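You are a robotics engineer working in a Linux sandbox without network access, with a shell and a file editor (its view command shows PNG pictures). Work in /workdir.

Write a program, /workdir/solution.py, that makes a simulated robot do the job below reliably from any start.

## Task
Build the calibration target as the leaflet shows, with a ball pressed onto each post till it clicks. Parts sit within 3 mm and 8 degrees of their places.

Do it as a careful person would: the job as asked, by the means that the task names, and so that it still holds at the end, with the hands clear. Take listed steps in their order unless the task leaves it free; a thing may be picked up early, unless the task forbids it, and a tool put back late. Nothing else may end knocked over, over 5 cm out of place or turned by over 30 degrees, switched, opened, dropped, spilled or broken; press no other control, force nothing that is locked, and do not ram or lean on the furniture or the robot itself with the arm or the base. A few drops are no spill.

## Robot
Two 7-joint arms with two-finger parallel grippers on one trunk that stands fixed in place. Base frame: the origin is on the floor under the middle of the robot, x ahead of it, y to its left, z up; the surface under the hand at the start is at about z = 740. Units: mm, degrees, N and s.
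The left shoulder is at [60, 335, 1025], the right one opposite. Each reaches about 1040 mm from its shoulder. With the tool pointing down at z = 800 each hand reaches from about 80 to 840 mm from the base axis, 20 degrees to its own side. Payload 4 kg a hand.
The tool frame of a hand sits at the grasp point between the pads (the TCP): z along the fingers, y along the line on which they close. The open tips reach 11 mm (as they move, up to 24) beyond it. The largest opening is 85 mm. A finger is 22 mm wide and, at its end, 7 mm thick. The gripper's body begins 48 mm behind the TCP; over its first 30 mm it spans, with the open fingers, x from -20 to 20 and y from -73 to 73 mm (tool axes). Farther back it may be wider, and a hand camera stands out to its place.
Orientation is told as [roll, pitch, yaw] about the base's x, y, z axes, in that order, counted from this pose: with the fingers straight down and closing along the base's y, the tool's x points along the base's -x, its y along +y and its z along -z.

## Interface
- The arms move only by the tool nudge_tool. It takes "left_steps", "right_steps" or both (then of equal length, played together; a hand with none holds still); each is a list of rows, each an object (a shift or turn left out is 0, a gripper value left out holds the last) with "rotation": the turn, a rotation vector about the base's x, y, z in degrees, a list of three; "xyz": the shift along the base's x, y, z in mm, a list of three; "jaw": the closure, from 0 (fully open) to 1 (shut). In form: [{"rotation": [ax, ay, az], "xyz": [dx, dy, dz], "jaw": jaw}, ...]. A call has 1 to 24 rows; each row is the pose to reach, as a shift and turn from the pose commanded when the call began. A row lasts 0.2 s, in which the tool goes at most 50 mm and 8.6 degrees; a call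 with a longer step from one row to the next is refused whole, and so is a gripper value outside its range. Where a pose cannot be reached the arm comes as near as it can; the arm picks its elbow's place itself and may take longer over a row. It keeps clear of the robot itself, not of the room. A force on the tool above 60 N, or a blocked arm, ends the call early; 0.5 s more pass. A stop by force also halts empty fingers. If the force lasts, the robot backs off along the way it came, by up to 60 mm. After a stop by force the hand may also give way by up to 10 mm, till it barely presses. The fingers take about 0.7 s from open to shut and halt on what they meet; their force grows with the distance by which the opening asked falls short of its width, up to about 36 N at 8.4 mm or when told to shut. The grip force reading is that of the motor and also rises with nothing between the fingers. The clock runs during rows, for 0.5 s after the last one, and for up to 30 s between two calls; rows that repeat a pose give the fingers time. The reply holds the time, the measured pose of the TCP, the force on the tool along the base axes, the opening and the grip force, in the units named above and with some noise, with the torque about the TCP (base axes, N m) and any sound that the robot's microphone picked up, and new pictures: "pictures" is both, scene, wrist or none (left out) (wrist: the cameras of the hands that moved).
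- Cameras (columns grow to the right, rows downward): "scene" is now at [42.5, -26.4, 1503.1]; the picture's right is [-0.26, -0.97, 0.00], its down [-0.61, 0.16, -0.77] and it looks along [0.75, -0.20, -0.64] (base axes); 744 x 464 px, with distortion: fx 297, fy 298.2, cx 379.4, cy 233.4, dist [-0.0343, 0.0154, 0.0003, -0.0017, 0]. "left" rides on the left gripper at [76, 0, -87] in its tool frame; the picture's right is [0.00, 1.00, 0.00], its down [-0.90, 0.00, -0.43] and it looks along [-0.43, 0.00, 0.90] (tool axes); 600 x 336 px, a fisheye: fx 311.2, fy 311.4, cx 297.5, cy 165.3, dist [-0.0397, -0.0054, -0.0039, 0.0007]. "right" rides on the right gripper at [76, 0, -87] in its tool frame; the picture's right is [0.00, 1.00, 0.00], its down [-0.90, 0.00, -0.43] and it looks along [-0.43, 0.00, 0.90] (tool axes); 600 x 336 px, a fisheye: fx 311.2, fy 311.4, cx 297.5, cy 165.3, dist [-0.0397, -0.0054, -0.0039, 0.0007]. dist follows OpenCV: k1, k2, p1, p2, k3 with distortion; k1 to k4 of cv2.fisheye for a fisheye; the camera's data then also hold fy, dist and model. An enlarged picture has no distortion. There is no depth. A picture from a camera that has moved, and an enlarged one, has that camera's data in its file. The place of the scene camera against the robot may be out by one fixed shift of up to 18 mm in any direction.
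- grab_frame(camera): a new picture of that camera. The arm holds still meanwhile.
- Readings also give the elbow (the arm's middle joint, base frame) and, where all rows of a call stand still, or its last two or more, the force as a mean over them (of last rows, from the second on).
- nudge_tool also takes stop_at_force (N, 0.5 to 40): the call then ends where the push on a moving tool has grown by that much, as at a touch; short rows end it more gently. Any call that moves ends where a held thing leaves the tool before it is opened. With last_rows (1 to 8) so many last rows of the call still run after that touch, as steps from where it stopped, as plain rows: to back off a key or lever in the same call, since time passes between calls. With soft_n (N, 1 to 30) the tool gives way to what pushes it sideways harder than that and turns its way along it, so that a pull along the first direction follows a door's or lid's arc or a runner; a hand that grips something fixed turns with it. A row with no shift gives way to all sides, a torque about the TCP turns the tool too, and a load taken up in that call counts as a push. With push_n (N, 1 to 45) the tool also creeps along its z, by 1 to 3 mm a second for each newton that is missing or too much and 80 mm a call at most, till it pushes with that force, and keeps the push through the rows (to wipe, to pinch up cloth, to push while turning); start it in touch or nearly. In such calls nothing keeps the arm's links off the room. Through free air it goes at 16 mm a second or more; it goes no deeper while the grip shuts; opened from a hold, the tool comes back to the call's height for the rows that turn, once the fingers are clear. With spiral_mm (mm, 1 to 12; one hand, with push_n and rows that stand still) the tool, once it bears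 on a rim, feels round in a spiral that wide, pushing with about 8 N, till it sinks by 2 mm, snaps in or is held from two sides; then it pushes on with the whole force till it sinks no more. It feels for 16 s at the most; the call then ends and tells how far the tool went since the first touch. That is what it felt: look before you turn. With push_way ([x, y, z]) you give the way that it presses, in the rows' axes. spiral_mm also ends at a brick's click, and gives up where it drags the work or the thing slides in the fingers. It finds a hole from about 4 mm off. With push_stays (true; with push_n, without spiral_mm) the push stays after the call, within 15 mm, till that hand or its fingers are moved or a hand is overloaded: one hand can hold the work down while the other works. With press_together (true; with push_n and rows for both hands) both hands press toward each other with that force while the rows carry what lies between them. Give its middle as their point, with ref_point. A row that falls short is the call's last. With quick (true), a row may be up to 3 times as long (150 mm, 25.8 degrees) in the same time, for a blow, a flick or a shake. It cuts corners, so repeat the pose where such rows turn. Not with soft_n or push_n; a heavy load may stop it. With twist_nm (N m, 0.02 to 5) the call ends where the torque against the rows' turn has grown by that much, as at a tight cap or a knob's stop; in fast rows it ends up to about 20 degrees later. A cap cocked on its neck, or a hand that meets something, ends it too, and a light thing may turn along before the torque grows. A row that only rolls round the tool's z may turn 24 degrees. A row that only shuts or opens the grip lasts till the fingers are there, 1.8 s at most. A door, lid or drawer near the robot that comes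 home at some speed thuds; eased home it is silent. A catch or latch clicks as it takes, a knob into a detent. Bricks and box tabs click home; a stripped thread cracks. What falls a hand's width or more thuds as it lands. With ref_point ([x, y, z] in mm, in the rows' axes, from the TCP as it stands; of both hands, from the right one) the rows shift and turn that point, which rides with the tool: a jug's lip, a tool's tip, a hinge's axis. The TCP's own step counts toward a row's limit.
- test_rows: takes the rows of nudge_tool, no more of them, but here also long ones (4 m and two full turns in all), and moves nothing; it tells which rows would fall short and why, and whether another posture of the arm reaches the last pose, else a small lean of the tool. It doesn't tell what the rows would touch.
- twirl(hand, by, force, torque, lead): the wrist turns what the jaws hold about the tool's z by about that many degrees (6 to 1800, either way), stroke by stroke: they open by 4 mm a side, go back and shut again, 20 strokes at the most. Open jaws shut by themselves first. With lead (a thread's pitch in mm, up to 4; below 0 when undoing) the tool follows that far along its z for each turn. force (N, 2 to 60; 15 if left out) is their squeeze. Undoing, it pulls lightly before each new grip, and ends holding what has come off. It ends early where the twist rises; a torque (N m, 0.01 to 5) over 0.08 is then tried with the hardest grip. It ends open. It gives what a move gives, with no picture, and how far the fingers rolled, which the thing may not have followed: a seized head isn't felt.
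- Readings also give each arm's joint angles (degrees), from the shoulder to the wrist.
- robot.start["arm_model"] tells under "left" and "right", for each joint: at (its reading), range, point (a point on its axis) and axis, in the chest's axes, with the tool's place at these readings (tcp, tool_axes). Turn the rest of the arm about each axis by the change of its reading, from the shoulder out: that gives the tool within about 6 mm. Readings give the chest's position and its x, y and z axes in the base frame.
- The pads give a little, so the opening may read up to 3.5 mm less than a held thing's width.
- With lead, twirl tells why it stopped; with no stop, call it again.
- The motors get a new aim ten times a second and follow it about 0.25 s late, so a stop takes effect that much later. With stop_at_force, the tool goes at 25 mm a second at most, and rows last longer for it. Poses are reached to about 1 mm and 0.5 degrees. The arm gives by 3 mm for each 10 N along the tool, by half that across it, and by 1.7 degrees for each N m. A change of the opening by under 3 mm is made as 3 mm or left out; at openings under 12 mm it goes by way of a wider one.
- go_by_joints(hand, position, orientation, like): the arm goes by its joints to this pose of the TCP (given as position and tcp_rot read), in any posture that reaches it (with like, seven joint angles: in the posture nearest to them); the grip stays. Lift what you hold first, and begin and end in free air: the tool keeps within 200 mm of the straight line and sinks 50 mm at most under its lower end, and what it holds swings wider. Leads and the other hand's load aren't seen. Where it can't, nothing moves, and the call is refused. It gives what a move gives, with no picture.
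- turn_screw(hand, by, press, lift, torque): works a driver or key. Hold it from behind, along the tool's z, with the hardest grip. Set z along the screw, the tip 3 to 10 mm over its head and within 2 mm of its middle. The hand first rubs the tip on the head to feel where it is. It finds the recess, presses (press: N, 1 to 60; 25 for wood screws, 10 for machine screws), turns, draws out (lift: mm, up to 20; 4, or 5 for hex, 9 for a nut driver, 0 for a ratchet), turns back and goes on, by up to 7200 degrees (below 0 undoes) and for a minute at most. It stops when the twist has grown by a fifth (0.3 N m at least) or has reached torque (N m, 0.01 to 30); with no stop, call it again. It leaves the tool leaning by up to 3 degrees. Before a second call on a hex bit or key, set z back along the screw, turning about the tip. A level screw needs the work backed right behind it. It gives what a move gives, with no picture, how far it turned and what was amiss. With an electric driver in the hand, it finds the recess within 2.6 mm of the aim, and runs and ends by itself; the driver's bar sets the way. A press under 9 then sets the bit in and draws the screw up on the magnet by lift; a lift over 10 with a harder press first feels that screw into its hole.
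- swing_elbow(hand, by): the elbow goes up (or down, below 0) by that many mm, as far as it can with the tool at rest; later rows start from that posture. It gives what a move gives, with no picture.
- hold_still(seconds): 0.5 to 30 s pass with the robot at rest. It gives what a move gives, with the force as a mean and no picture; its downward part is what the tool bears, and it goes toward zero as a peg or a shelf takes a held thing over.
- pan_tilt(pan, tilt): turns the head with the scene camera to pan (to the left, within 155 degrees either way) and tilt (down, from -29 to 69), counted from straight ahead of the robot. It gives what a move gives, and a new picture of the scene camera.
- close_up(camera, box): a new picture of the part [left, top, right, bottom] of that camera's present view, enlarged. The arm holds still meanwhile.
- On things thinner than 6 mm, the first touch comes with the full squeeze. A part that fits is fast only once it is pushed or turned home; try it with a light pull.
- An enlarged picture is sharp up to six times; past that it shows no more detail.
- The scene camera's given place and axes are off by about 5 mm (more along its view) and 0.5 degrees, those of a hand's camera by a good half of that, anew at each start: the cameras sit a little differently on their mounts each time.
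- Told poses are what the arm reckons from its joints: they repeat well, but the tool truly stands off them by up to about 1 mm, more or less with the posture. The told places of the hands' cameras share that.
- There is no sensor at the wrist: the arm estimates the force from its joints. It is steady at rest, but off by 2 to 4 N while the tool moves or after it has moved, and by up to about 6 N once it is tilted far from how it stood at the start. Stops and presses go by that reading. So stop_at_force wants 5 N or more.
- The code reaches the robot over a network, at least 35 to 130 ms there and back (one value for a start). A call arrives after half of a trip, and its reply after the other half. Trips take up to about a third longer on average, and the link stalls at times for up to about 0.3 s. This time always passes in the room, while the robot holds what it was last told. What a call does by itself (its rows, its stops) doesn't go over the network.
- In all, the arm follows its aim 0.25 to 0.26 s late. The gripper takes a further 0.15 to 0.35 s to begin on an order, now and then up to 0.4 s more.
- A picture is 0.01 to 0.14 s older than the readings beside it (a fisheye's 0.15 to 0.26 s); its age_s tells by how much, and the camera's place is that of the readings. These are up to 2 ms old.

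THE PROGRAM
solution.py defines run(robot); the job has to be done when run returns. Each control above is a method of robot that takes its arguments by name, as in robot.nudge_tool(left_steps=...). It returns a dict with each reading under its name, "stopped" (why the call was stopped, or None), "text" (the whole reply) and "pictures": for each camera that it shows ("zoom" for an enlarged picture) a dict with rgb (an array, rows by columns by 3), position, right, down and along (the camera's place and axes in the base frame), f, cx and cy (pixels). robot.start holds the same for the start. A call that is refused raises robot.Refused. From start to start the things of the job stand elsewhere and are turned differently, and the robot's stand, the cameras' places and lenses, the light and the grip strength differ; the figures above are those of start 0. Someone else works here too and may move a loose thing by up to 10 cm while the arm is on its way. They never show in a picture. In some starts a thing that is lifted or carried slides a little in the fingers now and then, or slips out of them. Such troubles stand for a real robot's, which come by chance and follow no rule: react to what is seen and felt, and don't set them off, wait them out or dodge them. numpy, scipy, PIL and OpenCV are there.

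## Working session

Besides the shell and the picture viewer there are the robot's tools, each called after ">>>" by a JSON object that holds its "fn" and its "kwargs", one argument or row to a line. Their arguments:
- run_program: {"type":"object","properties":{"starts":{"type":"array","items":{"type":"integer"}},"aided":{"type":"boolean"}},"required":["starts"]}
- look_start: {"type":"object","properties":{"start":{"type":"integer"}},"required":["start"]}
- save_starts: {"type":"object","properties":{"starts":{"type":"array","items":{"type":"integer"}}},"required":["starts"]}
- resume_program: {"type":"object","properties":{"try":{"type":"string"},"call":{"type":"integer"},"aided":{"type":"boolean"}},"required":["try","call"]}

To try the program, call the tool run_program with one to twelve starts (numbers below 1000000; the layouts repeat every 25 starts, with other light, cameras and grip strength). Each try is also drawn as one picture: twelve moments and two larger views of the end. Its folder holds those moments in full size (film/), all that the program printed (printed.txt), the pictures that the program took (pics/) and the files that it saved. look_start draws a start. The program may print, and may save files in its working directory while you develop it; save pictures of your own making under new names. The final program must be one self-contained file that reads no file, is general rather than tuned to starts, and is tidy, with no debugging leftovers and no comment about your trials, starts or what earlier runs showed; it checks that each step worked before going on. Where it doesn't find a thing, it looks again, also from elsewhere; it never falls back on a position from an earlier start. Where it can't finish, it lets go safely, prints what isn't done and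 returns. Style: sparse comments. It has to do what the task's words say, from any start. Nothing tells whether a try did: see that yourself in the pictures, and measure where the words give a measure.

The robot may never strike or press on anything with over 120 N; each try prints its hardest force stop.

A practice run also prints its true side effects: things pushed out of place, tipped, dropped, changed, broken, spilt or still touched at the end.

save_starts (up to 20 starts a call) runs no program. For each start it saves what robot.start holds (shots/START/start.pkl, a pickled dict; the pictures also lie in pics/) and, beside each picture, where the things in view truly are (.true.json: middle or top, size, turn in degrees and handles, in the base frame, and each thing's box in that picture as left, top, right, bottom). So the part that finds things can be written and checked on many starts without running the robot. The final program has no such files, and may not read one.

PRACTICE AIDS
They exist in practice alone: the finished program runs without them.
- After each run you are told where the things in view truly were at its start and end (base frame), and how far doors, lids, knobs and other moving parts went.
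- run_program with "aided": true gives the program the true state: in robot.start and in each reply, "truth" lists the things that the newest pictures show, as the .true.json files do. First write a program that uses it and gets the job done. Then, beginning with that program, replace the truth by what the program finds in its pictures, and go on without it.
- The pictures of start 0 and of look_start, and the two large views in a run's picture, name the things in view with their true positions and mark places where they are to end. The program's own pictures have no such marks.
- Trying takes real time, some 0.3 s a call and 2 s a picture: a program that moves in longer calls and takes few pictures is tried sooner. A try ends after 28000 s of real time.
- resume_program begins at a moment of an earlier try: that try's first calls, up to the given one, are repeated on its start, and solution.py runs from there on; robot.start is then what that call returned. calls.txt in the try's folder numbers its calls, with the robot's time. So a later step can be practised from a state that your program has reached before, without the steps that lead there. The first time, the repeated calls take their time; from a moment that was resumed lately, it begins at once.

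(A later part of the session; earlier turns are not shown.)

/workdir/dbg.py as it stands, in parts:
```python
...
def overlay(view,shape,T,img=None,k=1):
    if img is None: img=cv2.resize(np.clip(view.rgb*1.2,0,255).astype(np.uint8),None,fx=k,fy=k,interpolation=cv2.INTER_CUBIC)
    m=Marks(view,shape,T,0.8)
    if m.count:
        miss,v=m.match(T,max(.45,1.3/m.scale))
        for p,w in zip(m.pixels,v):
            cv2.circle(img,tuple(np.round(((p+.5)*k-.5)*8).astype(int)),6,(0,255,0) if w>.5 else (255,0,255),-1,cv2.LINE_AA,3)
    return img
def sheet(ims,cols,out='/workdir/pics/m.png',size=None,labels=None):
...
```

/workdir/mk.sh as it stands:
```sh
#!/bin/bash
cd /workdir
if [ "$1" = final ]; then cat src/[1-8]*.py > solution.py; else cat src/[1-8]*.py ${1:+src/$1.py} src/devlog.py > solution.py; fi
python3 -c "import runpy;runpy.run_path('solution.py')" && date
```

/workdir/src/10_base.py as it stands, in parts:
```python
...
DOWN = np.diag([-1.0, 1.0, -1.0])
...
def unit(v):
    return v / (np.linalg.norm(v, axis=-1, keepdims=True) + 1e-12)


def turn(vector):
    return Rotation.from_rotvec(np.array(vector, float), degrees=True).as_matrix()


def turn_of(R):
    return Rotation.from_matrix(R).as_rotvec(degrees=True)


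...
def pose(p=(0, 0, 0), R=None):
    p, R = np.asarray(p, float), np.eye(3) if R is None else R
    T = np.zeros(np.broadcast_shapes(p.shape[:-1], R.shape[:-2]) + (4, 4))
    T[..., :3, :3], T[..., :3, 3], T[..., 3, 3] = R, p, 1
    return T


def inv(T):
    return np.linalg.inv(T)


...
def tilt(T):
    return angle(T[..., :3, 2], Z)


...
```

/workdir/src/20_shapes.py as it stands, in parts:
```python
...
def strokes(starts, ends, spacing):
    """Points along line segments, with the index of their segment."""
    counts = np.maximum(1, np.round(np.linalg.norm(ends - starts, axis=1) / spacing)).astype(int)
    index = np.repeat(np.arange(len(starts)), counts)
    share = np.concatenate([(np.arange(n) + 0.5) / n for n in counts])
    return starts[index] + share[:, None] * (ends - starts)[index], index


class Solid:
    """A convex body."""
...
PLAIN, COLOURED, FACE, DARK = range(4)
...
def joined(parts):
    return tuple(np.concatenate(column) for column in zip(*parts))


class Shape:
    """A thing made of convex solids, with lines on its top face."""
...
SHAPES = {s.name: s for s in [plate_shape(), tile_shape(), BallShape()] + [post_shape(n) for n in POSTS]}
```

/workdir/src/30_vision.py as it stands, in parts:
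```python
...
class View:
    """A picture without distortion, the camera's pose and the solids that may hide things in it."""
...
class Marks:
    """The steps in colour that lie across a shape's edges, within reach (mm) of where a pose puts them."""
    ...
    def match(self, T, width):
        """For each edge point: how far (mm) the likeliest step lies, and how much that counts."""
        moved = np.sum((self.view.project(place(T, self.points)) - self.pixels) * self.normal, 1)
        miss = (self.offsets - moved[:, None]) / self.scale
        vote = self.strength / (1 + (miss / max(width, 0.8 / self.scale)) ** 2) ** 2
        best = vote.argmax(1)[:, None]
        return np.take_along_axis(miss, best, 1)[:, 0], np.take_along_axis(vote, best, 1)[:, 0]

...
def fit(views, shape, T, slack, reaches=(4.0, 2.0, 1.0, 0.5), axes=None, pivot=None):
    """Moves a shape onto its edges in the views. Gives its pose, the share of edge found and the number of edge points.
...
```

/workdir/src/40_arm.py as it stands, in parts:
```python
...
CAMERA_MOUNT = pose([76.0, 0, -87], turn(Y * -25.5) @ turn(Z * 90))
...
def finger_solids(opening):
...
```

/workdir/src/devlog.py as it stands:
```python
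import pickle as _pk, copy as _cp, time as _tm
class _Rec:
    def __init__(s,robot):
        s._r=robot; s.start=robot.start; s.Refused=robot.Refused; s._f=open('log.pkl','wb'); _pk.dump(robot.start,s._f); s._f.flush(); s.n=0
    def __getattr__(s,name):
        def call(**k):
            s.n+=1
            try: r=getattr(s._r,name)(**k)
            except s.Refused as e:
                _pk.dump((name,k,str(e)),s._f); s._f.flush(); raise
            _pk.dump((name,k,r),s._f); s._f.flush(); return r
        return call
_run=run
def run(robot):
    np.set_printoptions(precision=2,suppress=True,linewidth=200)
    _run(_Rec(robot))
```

>>> {"fn": "run_program", "kwargs": {
  "starts": [0,1,2,4,9,13,17,19,22],
  "aided": true
}}

```text
start 0: the program ran to its end; ended at 38 s after 25 calls; force stops 0; side effects: none; picture: runs/008_start0/film.png
truly, at the start (base frame, mm): socket plate middle [624.0, 38.0, 751.0], turned -103.0 degrees; red post middle [623.0, 315.0, 770.0], turned -90.0 degrees; yellow post middle [779.0, -48.0, 769.0], turned 176.0 degrees; green post middle [818.0, 264.0, 777.0], turned 60.0 degrees; blue post middle [718.0, 215.0, 794.0], turned -90.0 degrees; chequered tile middle [679.0, -368.0, 758.0], turned -35.0 degrees; white gauge ball middle [506.0, -106.0, 753.0], turned 27.0 degrees; white gauge ball middle [605.0, -478.0, 753.0], turned -14.0 degrees; white gauge ball middle [541.0, -302.0, 762.0], turned -118.0 degrees; white gauge ball middle [622.0, -115.0, 753.0], turned -110.0 degrees; post board middle [668.0, 265.0, 748.0], turned -90.0 degrees; ball board middle [629.0, -283.0, 747.0], turned -93.0 degrees
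truly, at the end (base frame, mm): socket plate middle [624.0, 38.0, 751.0], turned -103.0 degrees; red post middle [623.0, 315.0, 770.0], turned -90.0 degrees; yellow post middle [779.0, -48.0, 769.0], turned 176.0 degrees; green post middle [818.0, 264.0, 777.0], turned 60.0 degrees; blue post middle [718.0, 215.0, 794.0], turned -90.0 degrees; chequered tile middle [679.0, -368.0, 758.0], turned -35.0 degrees; white gauge ball middle [506.0, -106.0, 753.0], turned 27.0 degrees; white gauge ball middle [605.0, -478.0, 753.0], turned -14.0 degrees; white gauge ball middle [541.0, -302.0, 762.0], turned -118.0 degrees; white gauge ball middle [622.0, -115.0, 753.0], turned -110.0 degrees; green hose plug middle [406.0, 692.0, 756.0], turned 0.0 degrees; red hose plug middle [447.0, 692.0, 756.0], turned 0.0 degrees
left True [-56.3   4.1 -13.4  99.8   0.8  76.1 147.5] [-112.03   13.74  -83.92  100.61   13.96   78.26  130.4 ]
right True [-95.2   9.  -58.5  98.7   7.9  76.7 140.1] [-110.76   13.82  -82.81  100.3    14.     78.28  130.26]
left True [ 14.2  51.2 -34.6  59.1  27.3  76.9 115.8] [ 18.21  49.27 -25.44  58.8   19.64  75.68 119.5 ]
left True [ 22.3  46.7 -14.7  62.   11.1  72.6  34.3] [ 18.01  48.07 -25.91  61.45  19.73  74.43  28.5 ]
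right True [ 19.8  60.7 -49.3  44.9  41.6  86.8 107.6] [ 27.16  55.82 -23.32  44.14  19.28  82.76 116.71]
right True [ 23.2  55.9 -34.3  48.6  28.1  81.6  21.9] [ 26.99  54.4  -23.72  47.36  19.33  81.19  25.58]

start 1: the program ran to its end; ended at 38 s after 25 calls; force stops 0; side effects: none; picture: runs/008_start1/film.png
truly, at the start (base frame, mm): socket plate middle [617.0, 55.0, 751.0], turned -72.0 degrees; red post middle [600.0, 393.0, 770.0], turned -78.0 degrees; yellow post middle [787.0, 472.0, 748.0], turned 104.0 degrees; green post middle [593.0, 174.0, 754.0], turned -153.0 degrees; blue post middle [714.0, 315.0, 794.0], turned -78.0 degrees; chequered tile middle [767.0, -273.0, 758.0], turned 152.0 degrees; white gauge ball middle [494.0, -112.0, 753.0], turned 152.0 degrees; white gauge ball middle [778.0, 6.0, 753.0], turned 5.0 degrees; white gauge ball middle [608.0, -306.0, 762.0], turned -159.0 degrees; white gauge ball middle [589.0, -230.0, 762.0], turned 113.0 degrees; ball board middle [676.0, -224.0, 747.0], turned -87.0 degrees; post board middle [654.0, 354.0, 748.0], turned -78.0 degrees
truly, at the end (base frame, mm): socket plate middle [617.0, 55.0, 751.0], turned -72.0 degrees; red post middle [600.0, 393.0, 770.0], turned -78.0 degrees; yellow post middle [787.0, 472.0, 748.0], turned 104.0 degrees; green post middle [593.0, 174.0, 754.0], turned -153.0 degrees; blue post middle [714.0, 315.0, 794.0], turned -78.0 degrees; chequered tile middle [767.0, -273.0, 758.0], turned 152.0 degrees; white gauge ball middle [494.0, -112.0, 753.0], turned 152.0 degrees; white gauge ball middle [778.0, 6.0, 753.0], turned 5.0 degrees; white gauge ball middle [608.0, -306.0, 762.0], turned -159.0 degrees; white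 gauge ball middle [589.0, -230.0, 762.0], turned 113.0 degrees; green hose plug middle [406.0, 742.0, 756.0], turned 0.0 degrees; red hose plug middle [447.0, 742.0, 756.0], turned 0.0 degrees
left True [-105.2   13.8  -73.9   98.7   13.3   77.6  134.1] [-110.09   13.87  -82.14  100.17   14.04   78.25  130.27]
right True [-52.2   4.   -8.7  99.8   0.4  76.2 148.4] [-112.28   13.73  -84.12  100.71   13.96   78.2   130.43]
left True [  5.4  55.5 -55.2  62.5  43.5  81.  107.4] [ 15.92  47.62 -26.1   62.52  19.77  73.9  120.11]
left True [ 11.2  48.6 -36.3  65.7  27.4  73.7  24.7] [ 15.7   46.46 -26.6   65.05  19.87  72.71  29.14]
right True [ 26.2  57.9 -32.3  43.1  27.3  84.5 112.5] [ 29.12  56.28 -23.2   43.15  19.26  83.23 115.14]
right True [ 31.3  53.9 -15.3  47.1  12.6  80.2  27.3] [ 28.99  54.87 -23.59  46.36  19.32  81.65  23.99]

start 2: the program ran to its end; ended at 36 s after 25 calls; force stops 0; side effects: none; picture: runs/008_start2/film.png
truly, at the start (base frame, mm): socket plate middle [622.0, -58.0, 751.0], turned -90.0 degrees; red post middle [577.0, 285.0, 770.0], turned -95.0 degrees; yellow post middle [723.0, 4.0, 769.0], turned 11.0 degrees; green post middle [633.0, 272.0, 786.0], turned -69.0 degrees; blue post middle [662.0, 176.0, 794.0], turned -95.0 degrees; chequered tile middle [499.0, -364.0, 755.0], turned -166.0 degrees; white gauge ball middle [586.0, -163.0, 753.0], turned -140.0 degrees; white gauge ball middle [728.0, -341.0, 762.0], turned 9.0 degrees; white gauge ball middle [526.0, -132.0, 753.0], turned -78.0 degrees; white gauge ball middle [724.0, -240.0, 762.0], turned -36.0 degrees; ball board middle [622.0, -326.0, 747.0], turned -91.0 degrees; post board middle [617.0, 231.0, 748.0], turned -95.0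 degrees
truly, at the end (base frame, mm): socket plate middle [622.0, -58.0, 751.0], turned -90.0 degrees; red post middle [577.0, 285.0, 770.0], turned -95.0 degrees; yellow post middle [723.0, 4.0, 769.0], turned 11.0 degrees; green post middle [633.0, 272.0, 786.0], turned -69.0 degrees; blue post middle [662.0, 176.0, 794.0], turned -95.0 degrees; chequered tile middle [499.0, -364.0, 755.0], turned -166.0 degrees; white gauge ball middle [586.0, -163.0, 753.0], turned -140.0 degrees; white gauge ball middle [728.0, -341.0, 762.0], turned 9.0 degrees; white gauge ball middle [526.0, -132.0, 753.0], turned -78.0 degrees; white gauge ball middle [724.0, -240.0, 762.0], turned -36.0 degrees; green hose plug middle [356.0, 642.0, 756.0], turned 0.0 degrees; red hose plug middle [397.0, 642.0, 756.0], turned 0.0 degrees; hose board middle [330.0, 870.0, 744.0], turned -90.0 degrees
left True [-32.7   3.4  12.  100.4  -0.8  76.3 149.9] [-112.58   13.71  -84.33  100.7    13.94   78.27  130.53]
right True [-65.8   4.7 -23.7  99.5   2.   76.1 146.6] [-111.44   13.77  -83.43  100.45   13.97   78.29  130.31]
left True [ 30.4  57.  -18.7  41.3  16.   83.5 117.2] [ 29.54  57.25 -22.94  40.88  19.23  84.38 115.61]
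left True [35.5 53.9 -2.8 45.6  2.2 80.4 32.8] [ 29.38  55.76 -23.33  44.26  19.28  82.72  24.44]
right True [  9.5  51.3 -40.5  62.2  31.3  76.5 114.2] [ 15.79  47.85 -26.    61.93  19.74  74.21 120.51]
right True [ 17.8  46.  -20.1  64.8  14.6  71.7  33.4] [ 15.56  46.68 -26.5   64.49  19.84  73.01  29.54]

start 4: the program ran to its end; ended at 36 s after 25 calls; force stops 0; side effects: none; picture: runs/008_start4/film.png
truly, at the start (base frame, mm): socket plate middle [553.0, 28.0, 751.0], turned -97.0 degrees; red post middle [576.0, 326.0, 770.0], turned -88.0 degrees; yellow post middle [376.0, 324.0, 769.0], turned -128.0 degrees; green post middle [616.0, 220.0, 786.0], turned 5.0 degrees; blue post middle [675.0, 229.0, 794.0], turned -88.0 degrees; chequered tile middle [540.0, -401.0, 757.0], turned -91.0 degrees; white gauge ball middle [563.0, -118.0, 753.0], turned -164.0 degrees; white gauge ball middle [723.0, -114.0, 753.0], turned -111.0 degrees; white gauge ball middle [684.0, -395.0, 762.0], turned 83.0 degrees; white gauge ball middle [671.0, -147.0, 753.0], turned 175.0 degrees; post board middle [623.0, 277.0, 748.0], turned -88.0 degrees; ball board middle [601.0, -291.0, 747.0], turned -95.0 degrees
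truly, at the end (base frame, mm): socket plate middle [553.0, 28.0, 751.0], turned -97.0 degrees; red post middle [576.0, 326.0, 770.0], turned -88.0 degrees; yellow post middle [376.0, 324.0, 769.0], turned -128.0 degrees; green post middle [616.0, 220.0, 786.0], turned 5.0 degrees; blue post middle [675.0, 229.0, 794.0], turned -88.0 degrees; chequered tile middle [540.0, -401.0, 757.0], turned -91.0 degrees; white gauge ball middle [563.0, -118.0, 753.0], turned -164.0 degrees; white gauge ball middle [723.0, -114.0, 753.0], turned -111.0 degrees; white gauge ball middle [684.0, -395.0, 762.0], turned 83.0 degrees; white gauge ball middle [671.0, -147.0, 753.0], turned 175.0 degrees; green hose plug middle [356.0, 692.0, 756.0], turned 0.0 degrees; red hose plug middle [397.0, 692.0, 756.0], turned 0.0 degrees
left True [-45.2   3.9  -1.2  99.9   0.1  76.4 148.9] [-111.85   13.75  -83.75  100.58   13.97   78.24  130.37]
right True [-92.1   8.5 -54.8  98.6   7.2  76.8 140.8] [-110.78   13.82  -82.8   100.32   14.     78.27  130.28]
left True [ 17.7  42.5 -28.8  74.6  20.4  67.8 112.3] [ 18.42  42.26 -28.65  74.12  20.27  68.59 111.88]
left True [29.6 38.8 -7.2 76.5  5.  65.2 32.9] [ 18.34  41.3  -29.19  76.18  20.37  67.67  20.86]
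right True [ 15.6  52.8 -50.9  65.6  39.1  77.7  98. ] [ 25.4   46.39 -26.63  65.17  19.87  72.68 109.38]
right True [ 22.6  46.7 -32.6  67.6  24.2  72.2  16.1] [ 25.41  45.39 -27.08  67.35  19.96  71.67  18.33]

start 9: the program ran to its end; ended at 40 s after 25 calls; force stops 0; side effects: none; picture: runs/008_start9/film.png
truly, at the start (base frame, mm): socket plate middle [654.0, 110.0, 751.0], turned -109.0 degrees; red post middle [623.0, 415.0, 770.0], turned -90.0 degrees; yellow post middle [494.0, 426.0, 769.0], turned 63.0 degrees; green post middle [796.0, 305.0, 750.0], turned 79.0 degrees; blue post middle [718.0, 315.0, 794.0], turned -90.0 degrees; chequered tile middle [686.0, -220.0, 758.0], turned -106.0 degrees; white gauge ball middle [828.0, -185.0, 753.0], turned 16.0 degrees; white gauge ball middle [493.0, -204.0, 753.0], turned 177.0 degrees; white gauge ball middle [517.0, 31.0, 753.0], turned 130.0 degrees; white gauge ball middle [688.0, -96.0, 762.0], turned 37.0 degrees; ball board middle [653.0, -152.0, 747.0], turned -91.0 degrees; post board middle [668.0, 365.0, 748.0], turned -90.0 degrees
truly, at the end (base frame, mm): socket plate middle [654.0, 110.0, 751.0], turned -109.0 degrees; red post middle [623.0, 415.0, 770.0], turned -90.0 degrees; yellow post middle [494.0, 426.0, 769.0], turned 63.0 degrees; green post middle [796.0, 305.0, 750.0], turned 79.0 degrees; blue post middle [718.0, 315.0, 794.0], turned -90.0 degrees; chequered tile middle [686.0, -220.0, 758.0], turned -106.0 degrees; white gauge ball middle [828.0, -185.0, 753.0], turned 16.0 degrees; white gauge ball middle [493.0, -204.0, 753.0], turned 177.0 degrees; white gauge ball middle [517.0, 31.0, 753.0], turned 130.0 degrees; white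 gauge ball middle [688.0, -96.0, 762.0], turned 37.0 degrees; green hose plug middle [406.0, 792.0, 756.0], turned 0.0 degrees; red hose plug middle [447.0, 792.0, 756.0], turned 0.0 degrees
left True [-105.1   35.7 -100.8   98.8   35.    89.1  106.2] [-109.96   13.88  -81.99  100.08   14.04   78.3   130.3 ]
right True [-34.6   3.5  10.  100.3  -0.7  76.3 149.7] [-112.92   13.69  -84.59  100.79   13.93   78.24  130.6 ]
left True [ -2.1  61.3 -66.7  58.7  53.6  87.6 109.9] [ 10.5   49.07 -25.52  59.24  19.65  75.47 127.01]
left True [  1.   54.5 -51.1  62.   40.3  79.9  25.1] [ 10.15  47.8  -26.02  62.04  19.75  74.15  36.09]
right False [ 37.6  74.2 -17.6   1.1  17.6 104.3 121.9] [ 38.27  74.42 -20.02   0.    19.97 105.02 121.53]
right True [ 37.3  70.9 -14.5   9.2  13.9 100.2  30.2] [ 38.77  74.26 -20.02   0.    19.97 105.18  31.02]

start 13: the program ran to its end; ended at 44 s after 26 calls; force stops 0; side effects: none; picture: runs/008_start13/film.png
truly, at the start (base frame, mm): socket plate middle [623.0, 117.0, 751.0], turned -102.0 degrees; red post middle [550.0, 437.0, 770.0], turned -76.0 degrees; yellow post middle [469.0, 313.0, 748.0], turned 102.0 degrees; green post middle [652.0, 570.0, 745.0], turned 17.0 degrees; blue post middle [666.0, 363.0, 794.0], turned -76.0 degrees; chequered tile middle [608.0, -220.0, 758.0], turned 26.0 degrees; white gauge ball middle [468.0, 111.0, 753.0], turned -77.0 degrees; white gauge ball middle [742.0, -296.0, 753.0], turned -5.0 degrees; white gauge ball middle [542.0, -163.0, 762.0], turned 116.0 degrees; white gauge ball middle [800.0, -171.0, 753.0], turned 168.0 degrees; ball board middle [646.0, -151.0, 747.0], turned -92.0 degrees; post board middle [606.0, 400.0, 748.0], turned -76.0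 degrees
truly, at the end (base frame, mm): socket plate middle [623.0, 117.0, 751.0], turned -102.0 degrees; red post middle [550.0, 437.0, 770.0], turned -76.0 degrees; yellow post middle [469.0, 313.0, 748.0], turned 102.0 degrees; green post middle [652.0, 570.0, 745.0], turned 17.0 degrees; blue post middle [666.0, 363.0, 794.0], turned -76.0 degrees; chequered tile middle [608.0, -220.0, 758.0], turned 26.0 degrees; white gauge ball middle [468.0, 111.0, 753.0], turned -77.0 degrees; white gauge ball middle [742.0, -296.0, 753.0], turned -5.0 degrees; white gauge ball middle [542.0, -163.0, 762.0], turned 116.0 degrees; white gauge ball middle [800.0, -171.0, 753.0], turned 168.0 degrees; green hose plug middle [356.0, 792.0, 756.0], turned 0.0 degrees; red hose plug middle [397.0, 792.0, 756.0], turned 0.0 degrees
left True [-13.4   3.3  33.  100.9  -2.   76.3 152. ] [-113.51   13.67  -84.94  100.9    13.92   78.22  130.82]
right True [-20.5   3.7  25.6 100.5  -1.8  76.6 151.3] [-113.33   13.68  -84.75  100.85   13.92   78.22  130.84]
left True [ 25.   41.8   6.5  70.   -4.5  68.4 141.5] [  8.54  44.27 -27.61  69.76  20.06  70.56 124.  ]
left True [ 36.6  42.3  28.   72.9 -20.   69.5  62.6] [  8.21  43.16 -28.17  72.17  20.17  69.47  33.11]
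right True [ 38.9  65.4  -6.1  20.9   5.4  93.8 119.1] [ 37.17  66.12 -21.1   20.28  19.29  94.82 115.63]
right True [41.  63.   3.5 25.8 -3.2 91.4 30.5] [ 36.72  63.67 -21.53  26.07  19.21  91.84  23.99]

start 17: the program ran to its end; ended at 35 s after 25 calls; force stops 0; side effects: none; picture: runs/008_start17/film.png
truly, at the start (base frame, mm): socket plate middle [638.0, 100.0, 751.0], turned -90.0 degrees; red post middle [609.0, 421.0, 770.0], turned -90.0 degrees; yellow post middle [733.0, 184.0, 769.0], turned -47.0 degrees; green post middle [763.0, 32.0, 777.0], turned -133.0 degrees; blue post middle [704.0, 321.0, 794.0], turned -90.0 degrees; chequered tile middle [870.0, -179.0, 749.0], turned 148.0 degrees; white gauge ball middle [658.0, 224.0, 753.0], turned 44.0 degrees; white gauge ball middle [533.0, 174.0, 753.0], turned -78.0 degrees; white gauge ball middle [663.0, -318.0, 753.0], turned 83.0 degrees; white gauge ball middle [792.0, -104.0, 753.0], turned -164.0 degrees; ball board middle [636.0, -128.0, 747.0], turned -81.0 degrees; post board middle [654.0, 371.0, 748.0], turned -90.0 degrees
truly, at the end (base frame, mm): socket plate middle [638.0, 100.0, 751.0], turned -90.0 degrees; red post middle [609.0, 421.0, 770.0], turned -90.0 degrees; yellow post middle [733.0, 184.0, 769.0], turned -47.0 degrees; green post middle [763.0, 32.0, 777.0], turned -133.0 degrees; blue post middle [704.0, 321.0, 794.0], turned -90.0 degrees; chequered tile middle [870.0, -179.0, 749.0], turned 148.0 degrees; white gauge ball middle [658.0, 224.0, 753.0], turned 44.0 degrees; white gauge ball middle [533.0, 174.0, 753.0], turned -78.0 degrees; white gauge ball middle [663.0, -318.0, 753.0], turned 83.0 degrees; white gauge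 ball middle [792.0, -104.0, 753.0], turned -164.0 degrees; green hose plug middle [406.0, 792.0, 756.0], turned 0.0 degrees; red hose plug middle [447.0, 792.0, 756.0], turned 0.0 degrees
left True [-60.7   4.4 -17.8  99.6   1.1  76.3 147.6] [-110.96   13.8   -83.    100.35   13.99   78.28  130.27]
right True [-52.8   4.   -9.   99.9   0.5  76.2 148.6] [-112.34   13.72  -84.16  100.67   13.95   78.25  130.46]
left True [  6.4  49.9 -37.   63.2  28.6  75.2 119.7] [ 11.23  47.47 -26.16  62.78  19.78  73.8  124.67]
left True [ 14.9  45.  -16.5  65.9  12.   70.9  39.1] [ 10.92  46.27 -26.68  65.41  19.88  72.58  33.75]
right True [ 33.6  67.4 -31.1  19.9  28.6  95.2 116.2] [ 35.75  67.4  -20.89  17.23  19.35  96.41 118.14]
right True [ 34.7  64.6 -20.8  24.6  18.7  92.5  26.9] [ 35.14  64.57 -21.36  23.93  19.23  92.94  26.35]

start 19: the program ran to its end; ended at 35 s after 25 calls; force stops 0; side effects: none; picture: runs/008_start19/film.png
truly, at the start (base frame, mm): socket plate middle [650.0, 12.0, 751.0], turned -93.0 degrees; red post middle [607.0, 321.0, 770.0], turned -84.0 degrees; yellow post middle [938.0, 293.0, 769.0], turned 125.0 degrees; green post middle [671.0, 373.0, 786.0], turned -40.0 degrees; blue post middle [712.0, 232.0, 794.0], turned -84.0 degrees; chequered tile middle [617.0, -394.0, 758.0], turned -8.0 degrees; white gauge ball middle [704.0, -352.0, 762.0], turned 29.0 degrees; white gauge ball middle [542.0, -9.0, 753.0], turned -6.0 degrees; white gauge ball middle [506.0, 50.0, 753.0], turned 43.0 degrees; white gauge ball middle [760.0, -352.0, 762.0], turned 80.0 degrees; ball board middle [653.0, -291.0, 747.0], turned -77.0 degrees; post board middle [657.0, 276.0, 748.0], turned -84.0 degrees
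truly, at the end (base frame, mm): socket plate middle [650.0, 12.0, 751.0], turned -93.0 degrees; red post middle [607.0, 321.0, 770.0], turned -84.0 degrees; yellow post middle [938.0, 293.0, 769.0], turned 125.0 degrees; green post middle [671.0, 373.0, 786.0], turned -40.0 degrees; blue post middle [712.0, 232.0, 794.0], turned -84.0 degrees; chequered tile middle [617.0, -394.0, 758.0], turned -8.0 degrees; white gauge ball middle [704.0, -352.0, 762.0], turned 29.0 degrees; white gauge ball middle [542.0, -9.0, 753.0], turned -6.0 degrees; white gauge ball middle [506.0, 50.0, 753.0], turned 43.0 degrees; white gauge ball middle [760.0, -352.0, 762.0], turned 80.0 degrees; green hose plug middle [406.0, 692.0, 756.0], turned 0.0 degrees; red hose plug middle [447.0, 692.0, 756.0], turned 0.0 degrees
left True [-52.2   4.1  -8.5  99.9   0.3  76.3 148.7] [-111.91   13.75  -83.78  100.61   13.97   78.22  130.41]
right True [-55.5   4.2 -12.3  99.8   0.9  76.2 147.8] [-112.19   13.73  -84.05  100.68   13.96   78.22  130.41]
left True [ 19.3  56.  -30.8  46.9  25.6  82.2 118.3] [ 21.82  54.72 -23.63  46.67  19.32  81.51 121.03]
left True [ 25.   52.2 -13.1  50.4  10.7  78.4  34.8] [ 21.58  53.29 -24.06  49.89  19.39  79.93  29.95]
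right True [ 21.   58.2 -33.3  42.9  27.8  84.1 117.1] [ 24.68  56.9  -23.03  41.74  19.24  83.93 120.14]
right True [ 26.   54.5 -16.3  46.2  13.2  80.6  31.9] [ 24.43  55.36 -23.45  45.24  19.3   82.21  29.  ]

start 22: the program ran to its end; ended at 44 s after 26 calls; force stops 0; side effects: none; picture: runs/008_start22/film.png
truly, at the start (base frame, mm): socket plate middle [624.0, 131.0, 751.0], turned -67.0 degrees; red post middle [631.0, 437.0, 770.0], turned -92.0 degrees; yellow post middle [766.0, 533.0, 748.0], turned -8.0 degrees; green post middle [480.0, 410.0, 777.0], turned 64.0 degrees; blue post middle [722.0, 333.0, 794.0], turned -92.0 degrees; chequered tile middle [681.0, -316.0, 756.0], turned 162.0 degrees; white gauge ball middle [686.0, -27.0, 753.0], turned -139.0 degrees; white gauge ball middle [650.0, -15.0, 753.0], turned 36.0 degrees; white gauge ball middle [778.0, 237.0, 753.0], turned -164.0 degrees; white gauge ball middle [772.0, -223.0, 762.0], turned 146.0 degrees; ball board middle [686.0, -199.0, 747.0], turned -93.0 degrees; post board middle [674.0, 385.0, 748.0], turned -92.0 degrees
truly, at the end (base frame, mm): socket plate middle [624.0, 131.0, 751.0], turned -67.0 degrees; red post middle [631.0, 437.0, 770.0], turned -92.0 degrees; yellow post middle [766.0, 533.0, 748.0], turned -8.0 degrees; green post middle [480.0, 410.0, 777.0], turned 64.0 degrees; blue post middle [722.0, 333.0, 794.0], turned -92.0 degrees; chequered tile middle [681.0, -316.0, 756.0], turned 162.0 degrees; white gauge ball middle [686.0, -27.0, 753.0], turned -139.0 degrees; white gauge ball middle [650.0, -15.0, 753.0], turned 36.0 degrees; white gauge ball middle [778.0, 237.0, 753.0], turned -164.0 degrees; white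 gauge ball middle [772.0, -223.0, 762.0], turned 146.0 degrees; green hose plug middle [406.0, 792.0, 756.0], turned 0.0 degrees; red hose plug middle [447.0, 792.0, 756.0], turned 0.0 degrees
left True [-27.9   3.2  17.3 100.7  -1.   76.1 150.6] [-113.14   13.69  -84.69  100.85   13.93   78.21  130.7 ]
right True [-51.7   3.9  -8.   99.8   0.6  76.2 148.5] [-112.47   13.72  -84.25  100.73   13.95   78.21  130.48]
left True [ 15.4  42.1  -9.4  70.3   6.5  68.3 134.9] [  6.92  43.86 -27.81  70.67  20.11  70.14 125.16]
left True [27.2 40.2 12.4 73.8 -8.9 66.8 56.1] [  6.57  42.75 -28.39  73.08  20.22  69.05  34.29]
right True [ 38.7  71.5 -30.4   9.4  28.9 100.4 116.6] [ 41.06  74.25 -20.02   0.    19.97 105.18 118.72]
right True [ 38.3  67.9 -23.2  17.2  21.4  96.5  24.9] [ 39.2   68.   -20.8   15.83  19.38  97.12  25.19]
```

```bash
cd /workdir; ls runs; cat runs/*_start17/printed.txt
```

```text
003_start1
004_start1
005_start1
006_start1
007_start19
008_start0
008_start1
008_start13
008_start17
008_start19
008_start2
008_start22
008_start4
008_start9
left True [-60.7   4.4 -17.8  99.6   1.1  76.3 147.6] [-110.96   13.8   -83.    100.35   13.99   78.28  130.27]
right True [-52.8   4.   -9.   99.9   0.5  76.2 148.6] [-112.34   13.72  -84.16  100.67   13.95   78.25  130.46]
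left True [  6.4  49.9 -37.   63.2  28.6  75.2 119.7] [ 11.23  47.47 -26.16  62.78  19.78  73.8  124.67]
left True [ 14.9  45.  -16.5  65.9  12.   70.9  39.1] [ 10.92  46.27 -26.68  65.41  19.88  72.58  33.75]
right True [ 33.6  67.4 -31.1  19.9  28.6  95.2 116.2] [ 35.75  67.4  -20.89  17.23  19.35  96.41 118.14]
right True [ 34.7  64.6 -20.8  24.6  18.7  92.5  26.9] [ 35.14  64.57 -21.36  23.93  19.23  92.94  26.35]
```

```bash
cd /workdir
cat >> dbg.py <<'E'
def load(d):
    f=open(f'/workdir/runs/{d}/log.pkl','rb'); out=[]
    try:
        while True: out.append(pickle.load(f))
    except EOFError: pass
    return out[0],out[1:]
def tcp(r,h): return pose(r[h+'_position'],Rotation.from_euler('xyz',r[h+'_tcp_rot'],degrees=True).as_matrix()@DOWN)
def zooms(d):
    st,calls=load(d); rd=dict(st); out=[]
    for n,(name,k,r) in enumerate(calls):
        if isinstance(r,str): continue
        rd.update(r)
        if name=='close_up':
            p=dict(r['pictures']['zoom']); p['cam']=k['camera']; p['n']=n+1; p['truth']=r.get('truth')
            if k['camera']!='scene': p['tcp']=tcp(rd,k['camera']); p['w']=rd[k['camera']+'_gripper_width']
            out.append(p)
    return out
E
python3 - <<'E'
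exec(open('/workdir/dbg.py').read())
z=zooms('008_start13'); 
for p in z: print(p['cam'],p['f'],p['cx'],p['cy'],p['position'],p['along'])
sheet([z[i]['rgb'] for i in (0,2,1,3)],2)
z2=zooms('008_start4')
sheet([z[i]['rgb'] for i in (4,5,6)]+[z2[i]['rgb'] for i in (8,9,10)],3,'/workdir/pics/m2.png')
E
```

```text
scene 950.7 733.3 442.6 [  33.6    0.2 1483.9] [ 0.63  0.   -0.78]
scene 951.6 733.4 19.2 [  33.6    0.2 1483.9] [ 0.63  0.   -0.78]
scene 944.7 9.2 442.5 [  33.6    0.2 1483.9] [ 0.63  0.   -0.78]
scene 945.2 9.2 19.5 [  33.6    0.2 1483.9] [ 0.63  0.   -0.78]
left 604.1 328.3 368.4 [521.7  91.2 999.6] [ 0.41  0.15 -0.9 ]
left 921.8 -199.1 -73.5 [521.7  91.2 999.6] [ 0.41  0.15 -0.9 ]
left 921.8 798.7 -73.5 [521.7  91.2 999.6] [ 0.41  0.15 -0.9 ]
left 571.7 392.4 466.8 [608.8  44.6 999.4] [-0.15  0.4  -0.9 ]
right 702.0 290.6 346.9 [521.4 142.7 998.6] [ 0.4  -0.14 -0.9 ]
right 921.8 -199.1 -73.5 [521.4 142.7 998.6] [ 0.4  -0.14 -0.9 ]
right 921.8 798.7 -73.5 [521.4 142.7 998.6] [ 0.4  -0.14 -0.9 ]
right 662.6 201.1 477.4 [610.4 188.5 997.7] [-0.15 -0.4  -0.9 ]
```

View /workdir/pics/m.png

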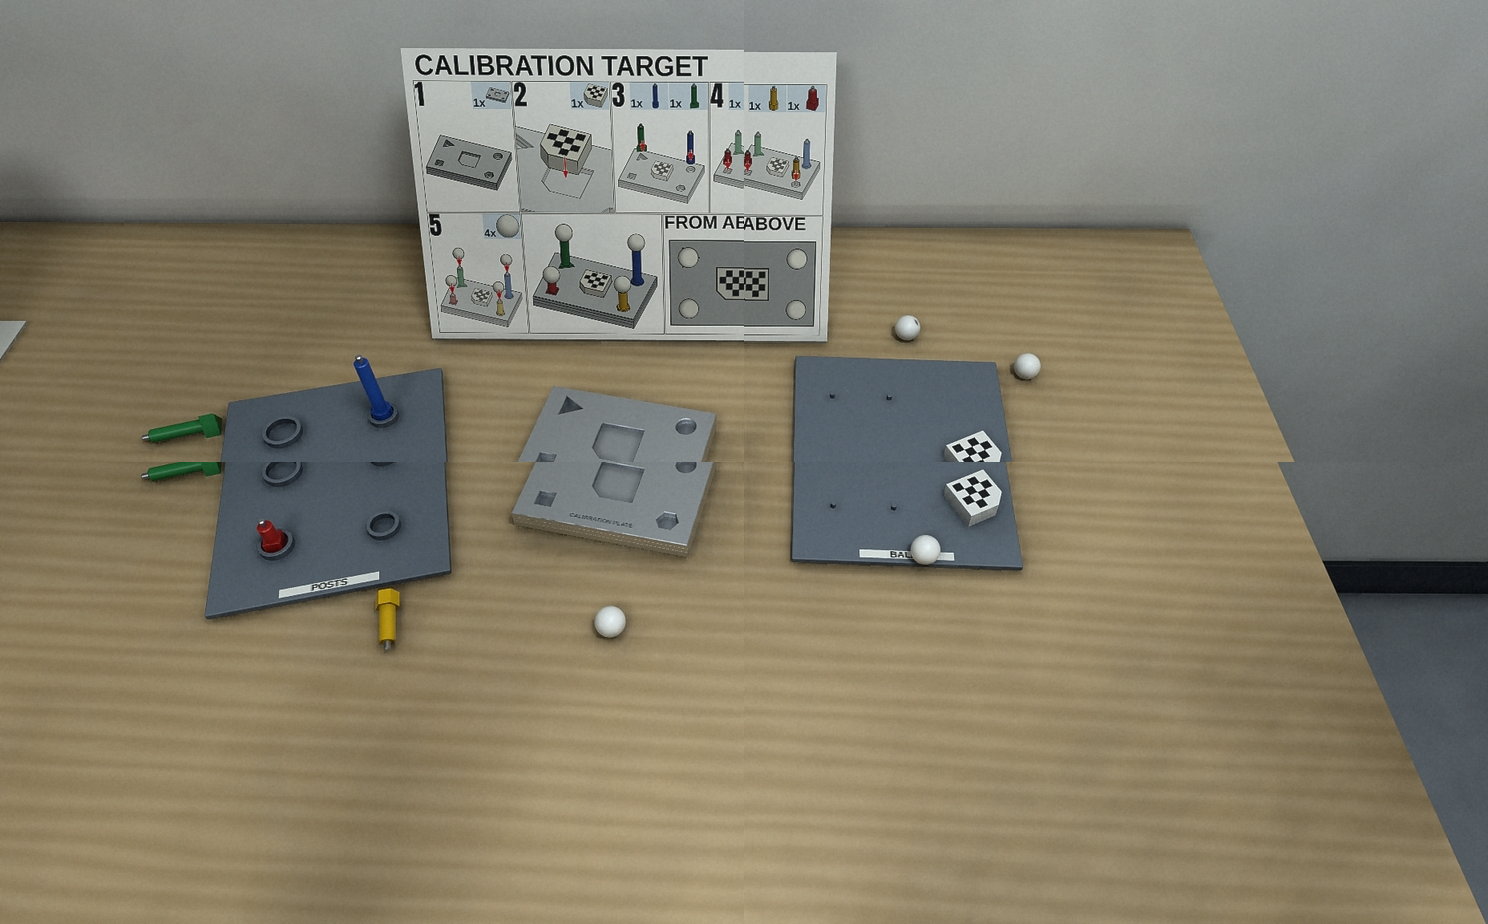

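View /workdir/pics/m2.png

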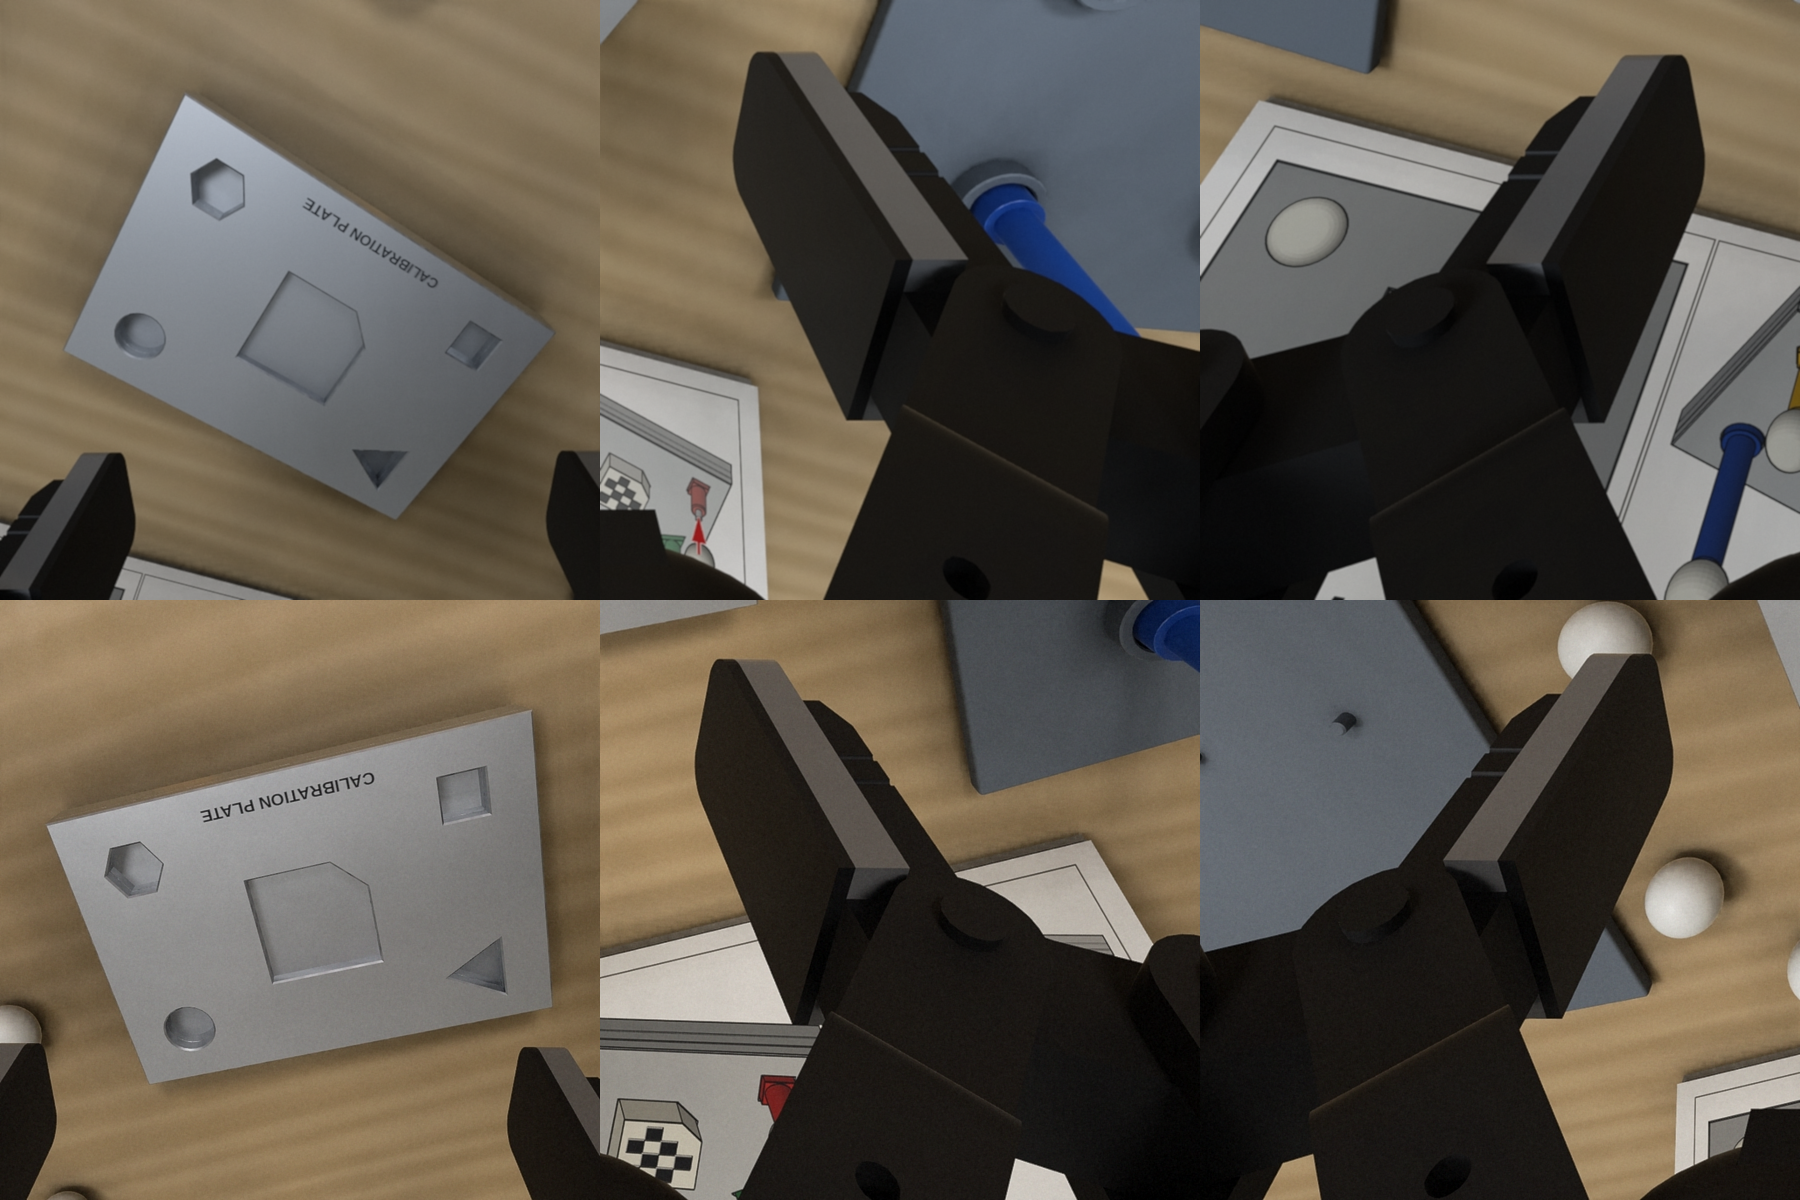

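```bash
cd /workdir; cat > an5.py <<'E'
exec(open('dbg.py').read())
def pads_shape(half=42.65,tip=11,r=4.5,rub=1.3,L=37.5,w=11):
    # frame: tool turned so that z is up
    lines=[]
    for s in (1,-1):
        cx=np.array([w-r,tip-r]); n=unit(np.array([87+tip-r+0.0,76-(w-r)])); c=cx+r*n
        segs=[([-w,half,tip-L+1],[-w,half,tip-r-1],[0,-1,0]),([-w+r+1,half,tip],[w-r-1,half,tip],[0,-1,0]),
              ([c[0],half+.7,c[1]],[c[0],half+7,c[1]],[0,0,1]),([w,half+rub,tip-L+1],[w,half+rub,tip-r-1],[0,1,0]),
              ([w,half+rub+.6,tip-L],[w,half+7,tip-L],[0,0,1]),([-w,half+.3,tip-L],[-w,half+3,tip-L],[0,0,-1])]
        a,b,o=[np.array(v,float)*[1,s,1]@DOWN for v in zip(*segs)]
        p,k=strokes(a,b,0.6); lines.append((p,unit(b-a)[k],o[k],np.full(len(p),DARK),k))
    L_=joined(lines); sh=Shape('pads',[],[Solid(np.vstack([L_[0]]))],L_[:4]); sh.seg=L_[4]
    return sh
ims=[];rows=[];res=[]
sh=pads_shape()
for d in sorted(glob.glob('runs/008_*')):
    z=zooms(d[5:]); pl=[t for t in z[0]['truth'] if t['name']=='socket plate'][0]
    for i in (4,8):
        vs=[View(z[i+k],CAMERA_MOUNT) for k in (1,2)]
        T,s,c=fit(vs,sh,pose(R=DOWN),[4,4,4,.3,.3,.3],(8,5,3,1.5,.7,.4),pivot=DOWN@CAMERA_MOUNT[:3,3])
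        mount=inv(T@pose(R=DOWN))@CAMERA_MOUNT
        rr=[]
        for v in vs:
            m=Marks(v,sh,T,.8); miss,vv=m.match(T,.4); seg=np.array([sh.seg[np.argmin(np.linalg.norm(sh.lines[0]-p,axis=1))] for p in m.points])
            rr.append([np.median(miss[(seg==k)&(vv>.1)]) if ((seg==k)&(vv>.1)).any() else np.nan for k in range(6)])
        res.append(rr)
        if len(ims)<3: ims.append(overlay(vs[0],sh,T))
        o=[]
        for k in (0,3):
            v=View(z[i+k],z[i+k]['tcp']@mount); v.screens=[(so,z[i+k]['tcp']) for so in finger_solids(84)]
            P,ps,_=fit([v],SHAPES['plate'],pose(np.array(pl['centre'])+[0,0,11],turn(Z*pl['yaw'])),[9]*6,(6,4,2,1,.5))
            o+=list(P[:3,3]-pl['centre']-[0,0,11])+[tilt(P),ps]
        print(d[9:],z[i]['cam'],f'{s:.2f}',mount[:3,3],turn_of(mount[:3,:3]@CAMERA_MOUNT[:3,:3].T),np.array(o)); rows.append(o)
print(np.mean(rows,0),np.std(rows,0)); print(np.nanmedian(res,0))
sheet(ims,3)
E
python3 an5.py
```

```text
start0 left 0.79 [ 77.49   1.06 -88.45] [ 0.13 -0.16  0.02] [ 0.1  -0.46  0.32  0.43  0.68 -0.69 -0.18  0.54  0.13  0.7 ]
start0 right 0.88 [ 72.17  -2.12 -82.08] [ 0.42  0.   -0.32] [ 0.86 -0.32  1.09  0.6   0.64  0.06 -1.18  1.37  0.13  0.77]
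start1 left 0.86 [ 77.81  -1.71 -90.68] [-0.06 -0.15  0.07] [ 0.44  0.55 -0.04  0.3   0.7  -0.36  1.07  0.23  0.41  0.74]
start1 right 0.86 [ 73.66  -1.64 -84.79] [-0.05 -0.04  0.05] [ 0.97  0.51  1.06  0.4   0.74  0.01 -0.    0.95  0.34  0.73]
start13 left 0.87 [ 74.63  -2.45 -88.86] [-0.04 -0.16  0.13] [-0.4  -0.01  0.89  0.21  0.68 -0.06 -0.46  1.27  0.34  0.64]
start13 right 0.85 [ 76.89   2.64 -92.64] [ 0.01 -0.08 -0.06] [ 0.73  0.33  1.72  0.39  0.68 -0.04  0.57  1.57  0.21  0.78]
start17 left 0.85 [ 76.48  -2.3  -91.44] [-0.09 -0.17  0.12] [ 0.38  0.15  0.28  0.43  0.73 -0.13  0.66  0.54  0.09  0.73]
start17 right 0.83 [ 76.57   1.92 -87.64] [ 0.15 -0.02 -0.14] [ 0.97 -0.25  0.88  0.36  0.76 -0.15 -0.47  0.87  0.16  0.78]
start19 left 0.85 [ 77.95  -2.32 -87.99] [-0.05 -0.16  0.11] [-0.18 -0.02 -0.    0.31  0.65 -0.51  0.23  0.38  0.18  0.68]
start19 right 0.37 [ 79.07  -1.46 -85.68] [ 0.05  0.04 -0.04] [ 2.6  -2.58 -4.63  0.26  0.67 -3.41 -2.29 -4.23  0.3   0.76]
start2 left 0.86 [ 79.49  -0.49 -88.77] [ 0.13 -0.04 -0.06] [ 0.41 -0.14  0.63  0.67  0.65 -0.83  0.17  0.88  0.17  0.66]
start2 right 0.86 [ 76.05  -3.85 -91.77] [ 0.07 -0.14  0.01] [-0.48  0.92  0.28  0.4   0.59  0.64  1.15  0.92  0.49  0.63]
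start22 left 0.80 [ 73.54   0.14 -86.72] [-0.02 -0.07  0.1 ] [1.89 0.07 0.76 0.4  0.73 0.77 0.8  0.8  0.61 0.73]
start22 right 0.87 [ 73.     1.04 -83.97] [-0.03 -0.13  0.01] [ 0.3   0.08  0.74  0.12  0.75 -0.56  0.18  0.58  0.43  0.71]
start4 left 0.84 [ 74.02  -1.5  -89.22] [ 0.13 -0.09 -0.06] [ 0.27 -0.26  0.72  0.56  0.67 -0.95  0.3   0.79  0.03  0.71]
start4 right 0.85 [ 75.54   2.18 -89.75] [ 0.17 -0.01 -0.23] [-1.69  1.79  0.3   0.34  0.68  0.35  2.33  0.83  0.66  0.74]
start9 left 0.82 [ 72.4    0.05 -86.64] [-0.07 -0.12  0.07] [1.14 0.79 0.67 0.36 0.72 0.99 0.66 0.96 0.18 0.7 ]
start9 right 0.86 [ 73.32  -0.82 -83.74] [-0.02 -0.01 -0.  ] [ 0.96 -0.01  0.79  0.49  0.65  0.46 -0.77  0.89  0.03  0.74]
[ 0.52  0.06  0.36  0.39  0.69 -0.25  0.15  0.56  0.27  0.72] [0.91 0.83 1.28 0.13 0.04 0.93 0.98 1.21 0.18 0.04]
[[ 0.12  0.06 -0.36  0.04 -0.04 -0.02]
 [ 0.12  0.06 -0.36  0.06 -0.02 -0.01]]
```

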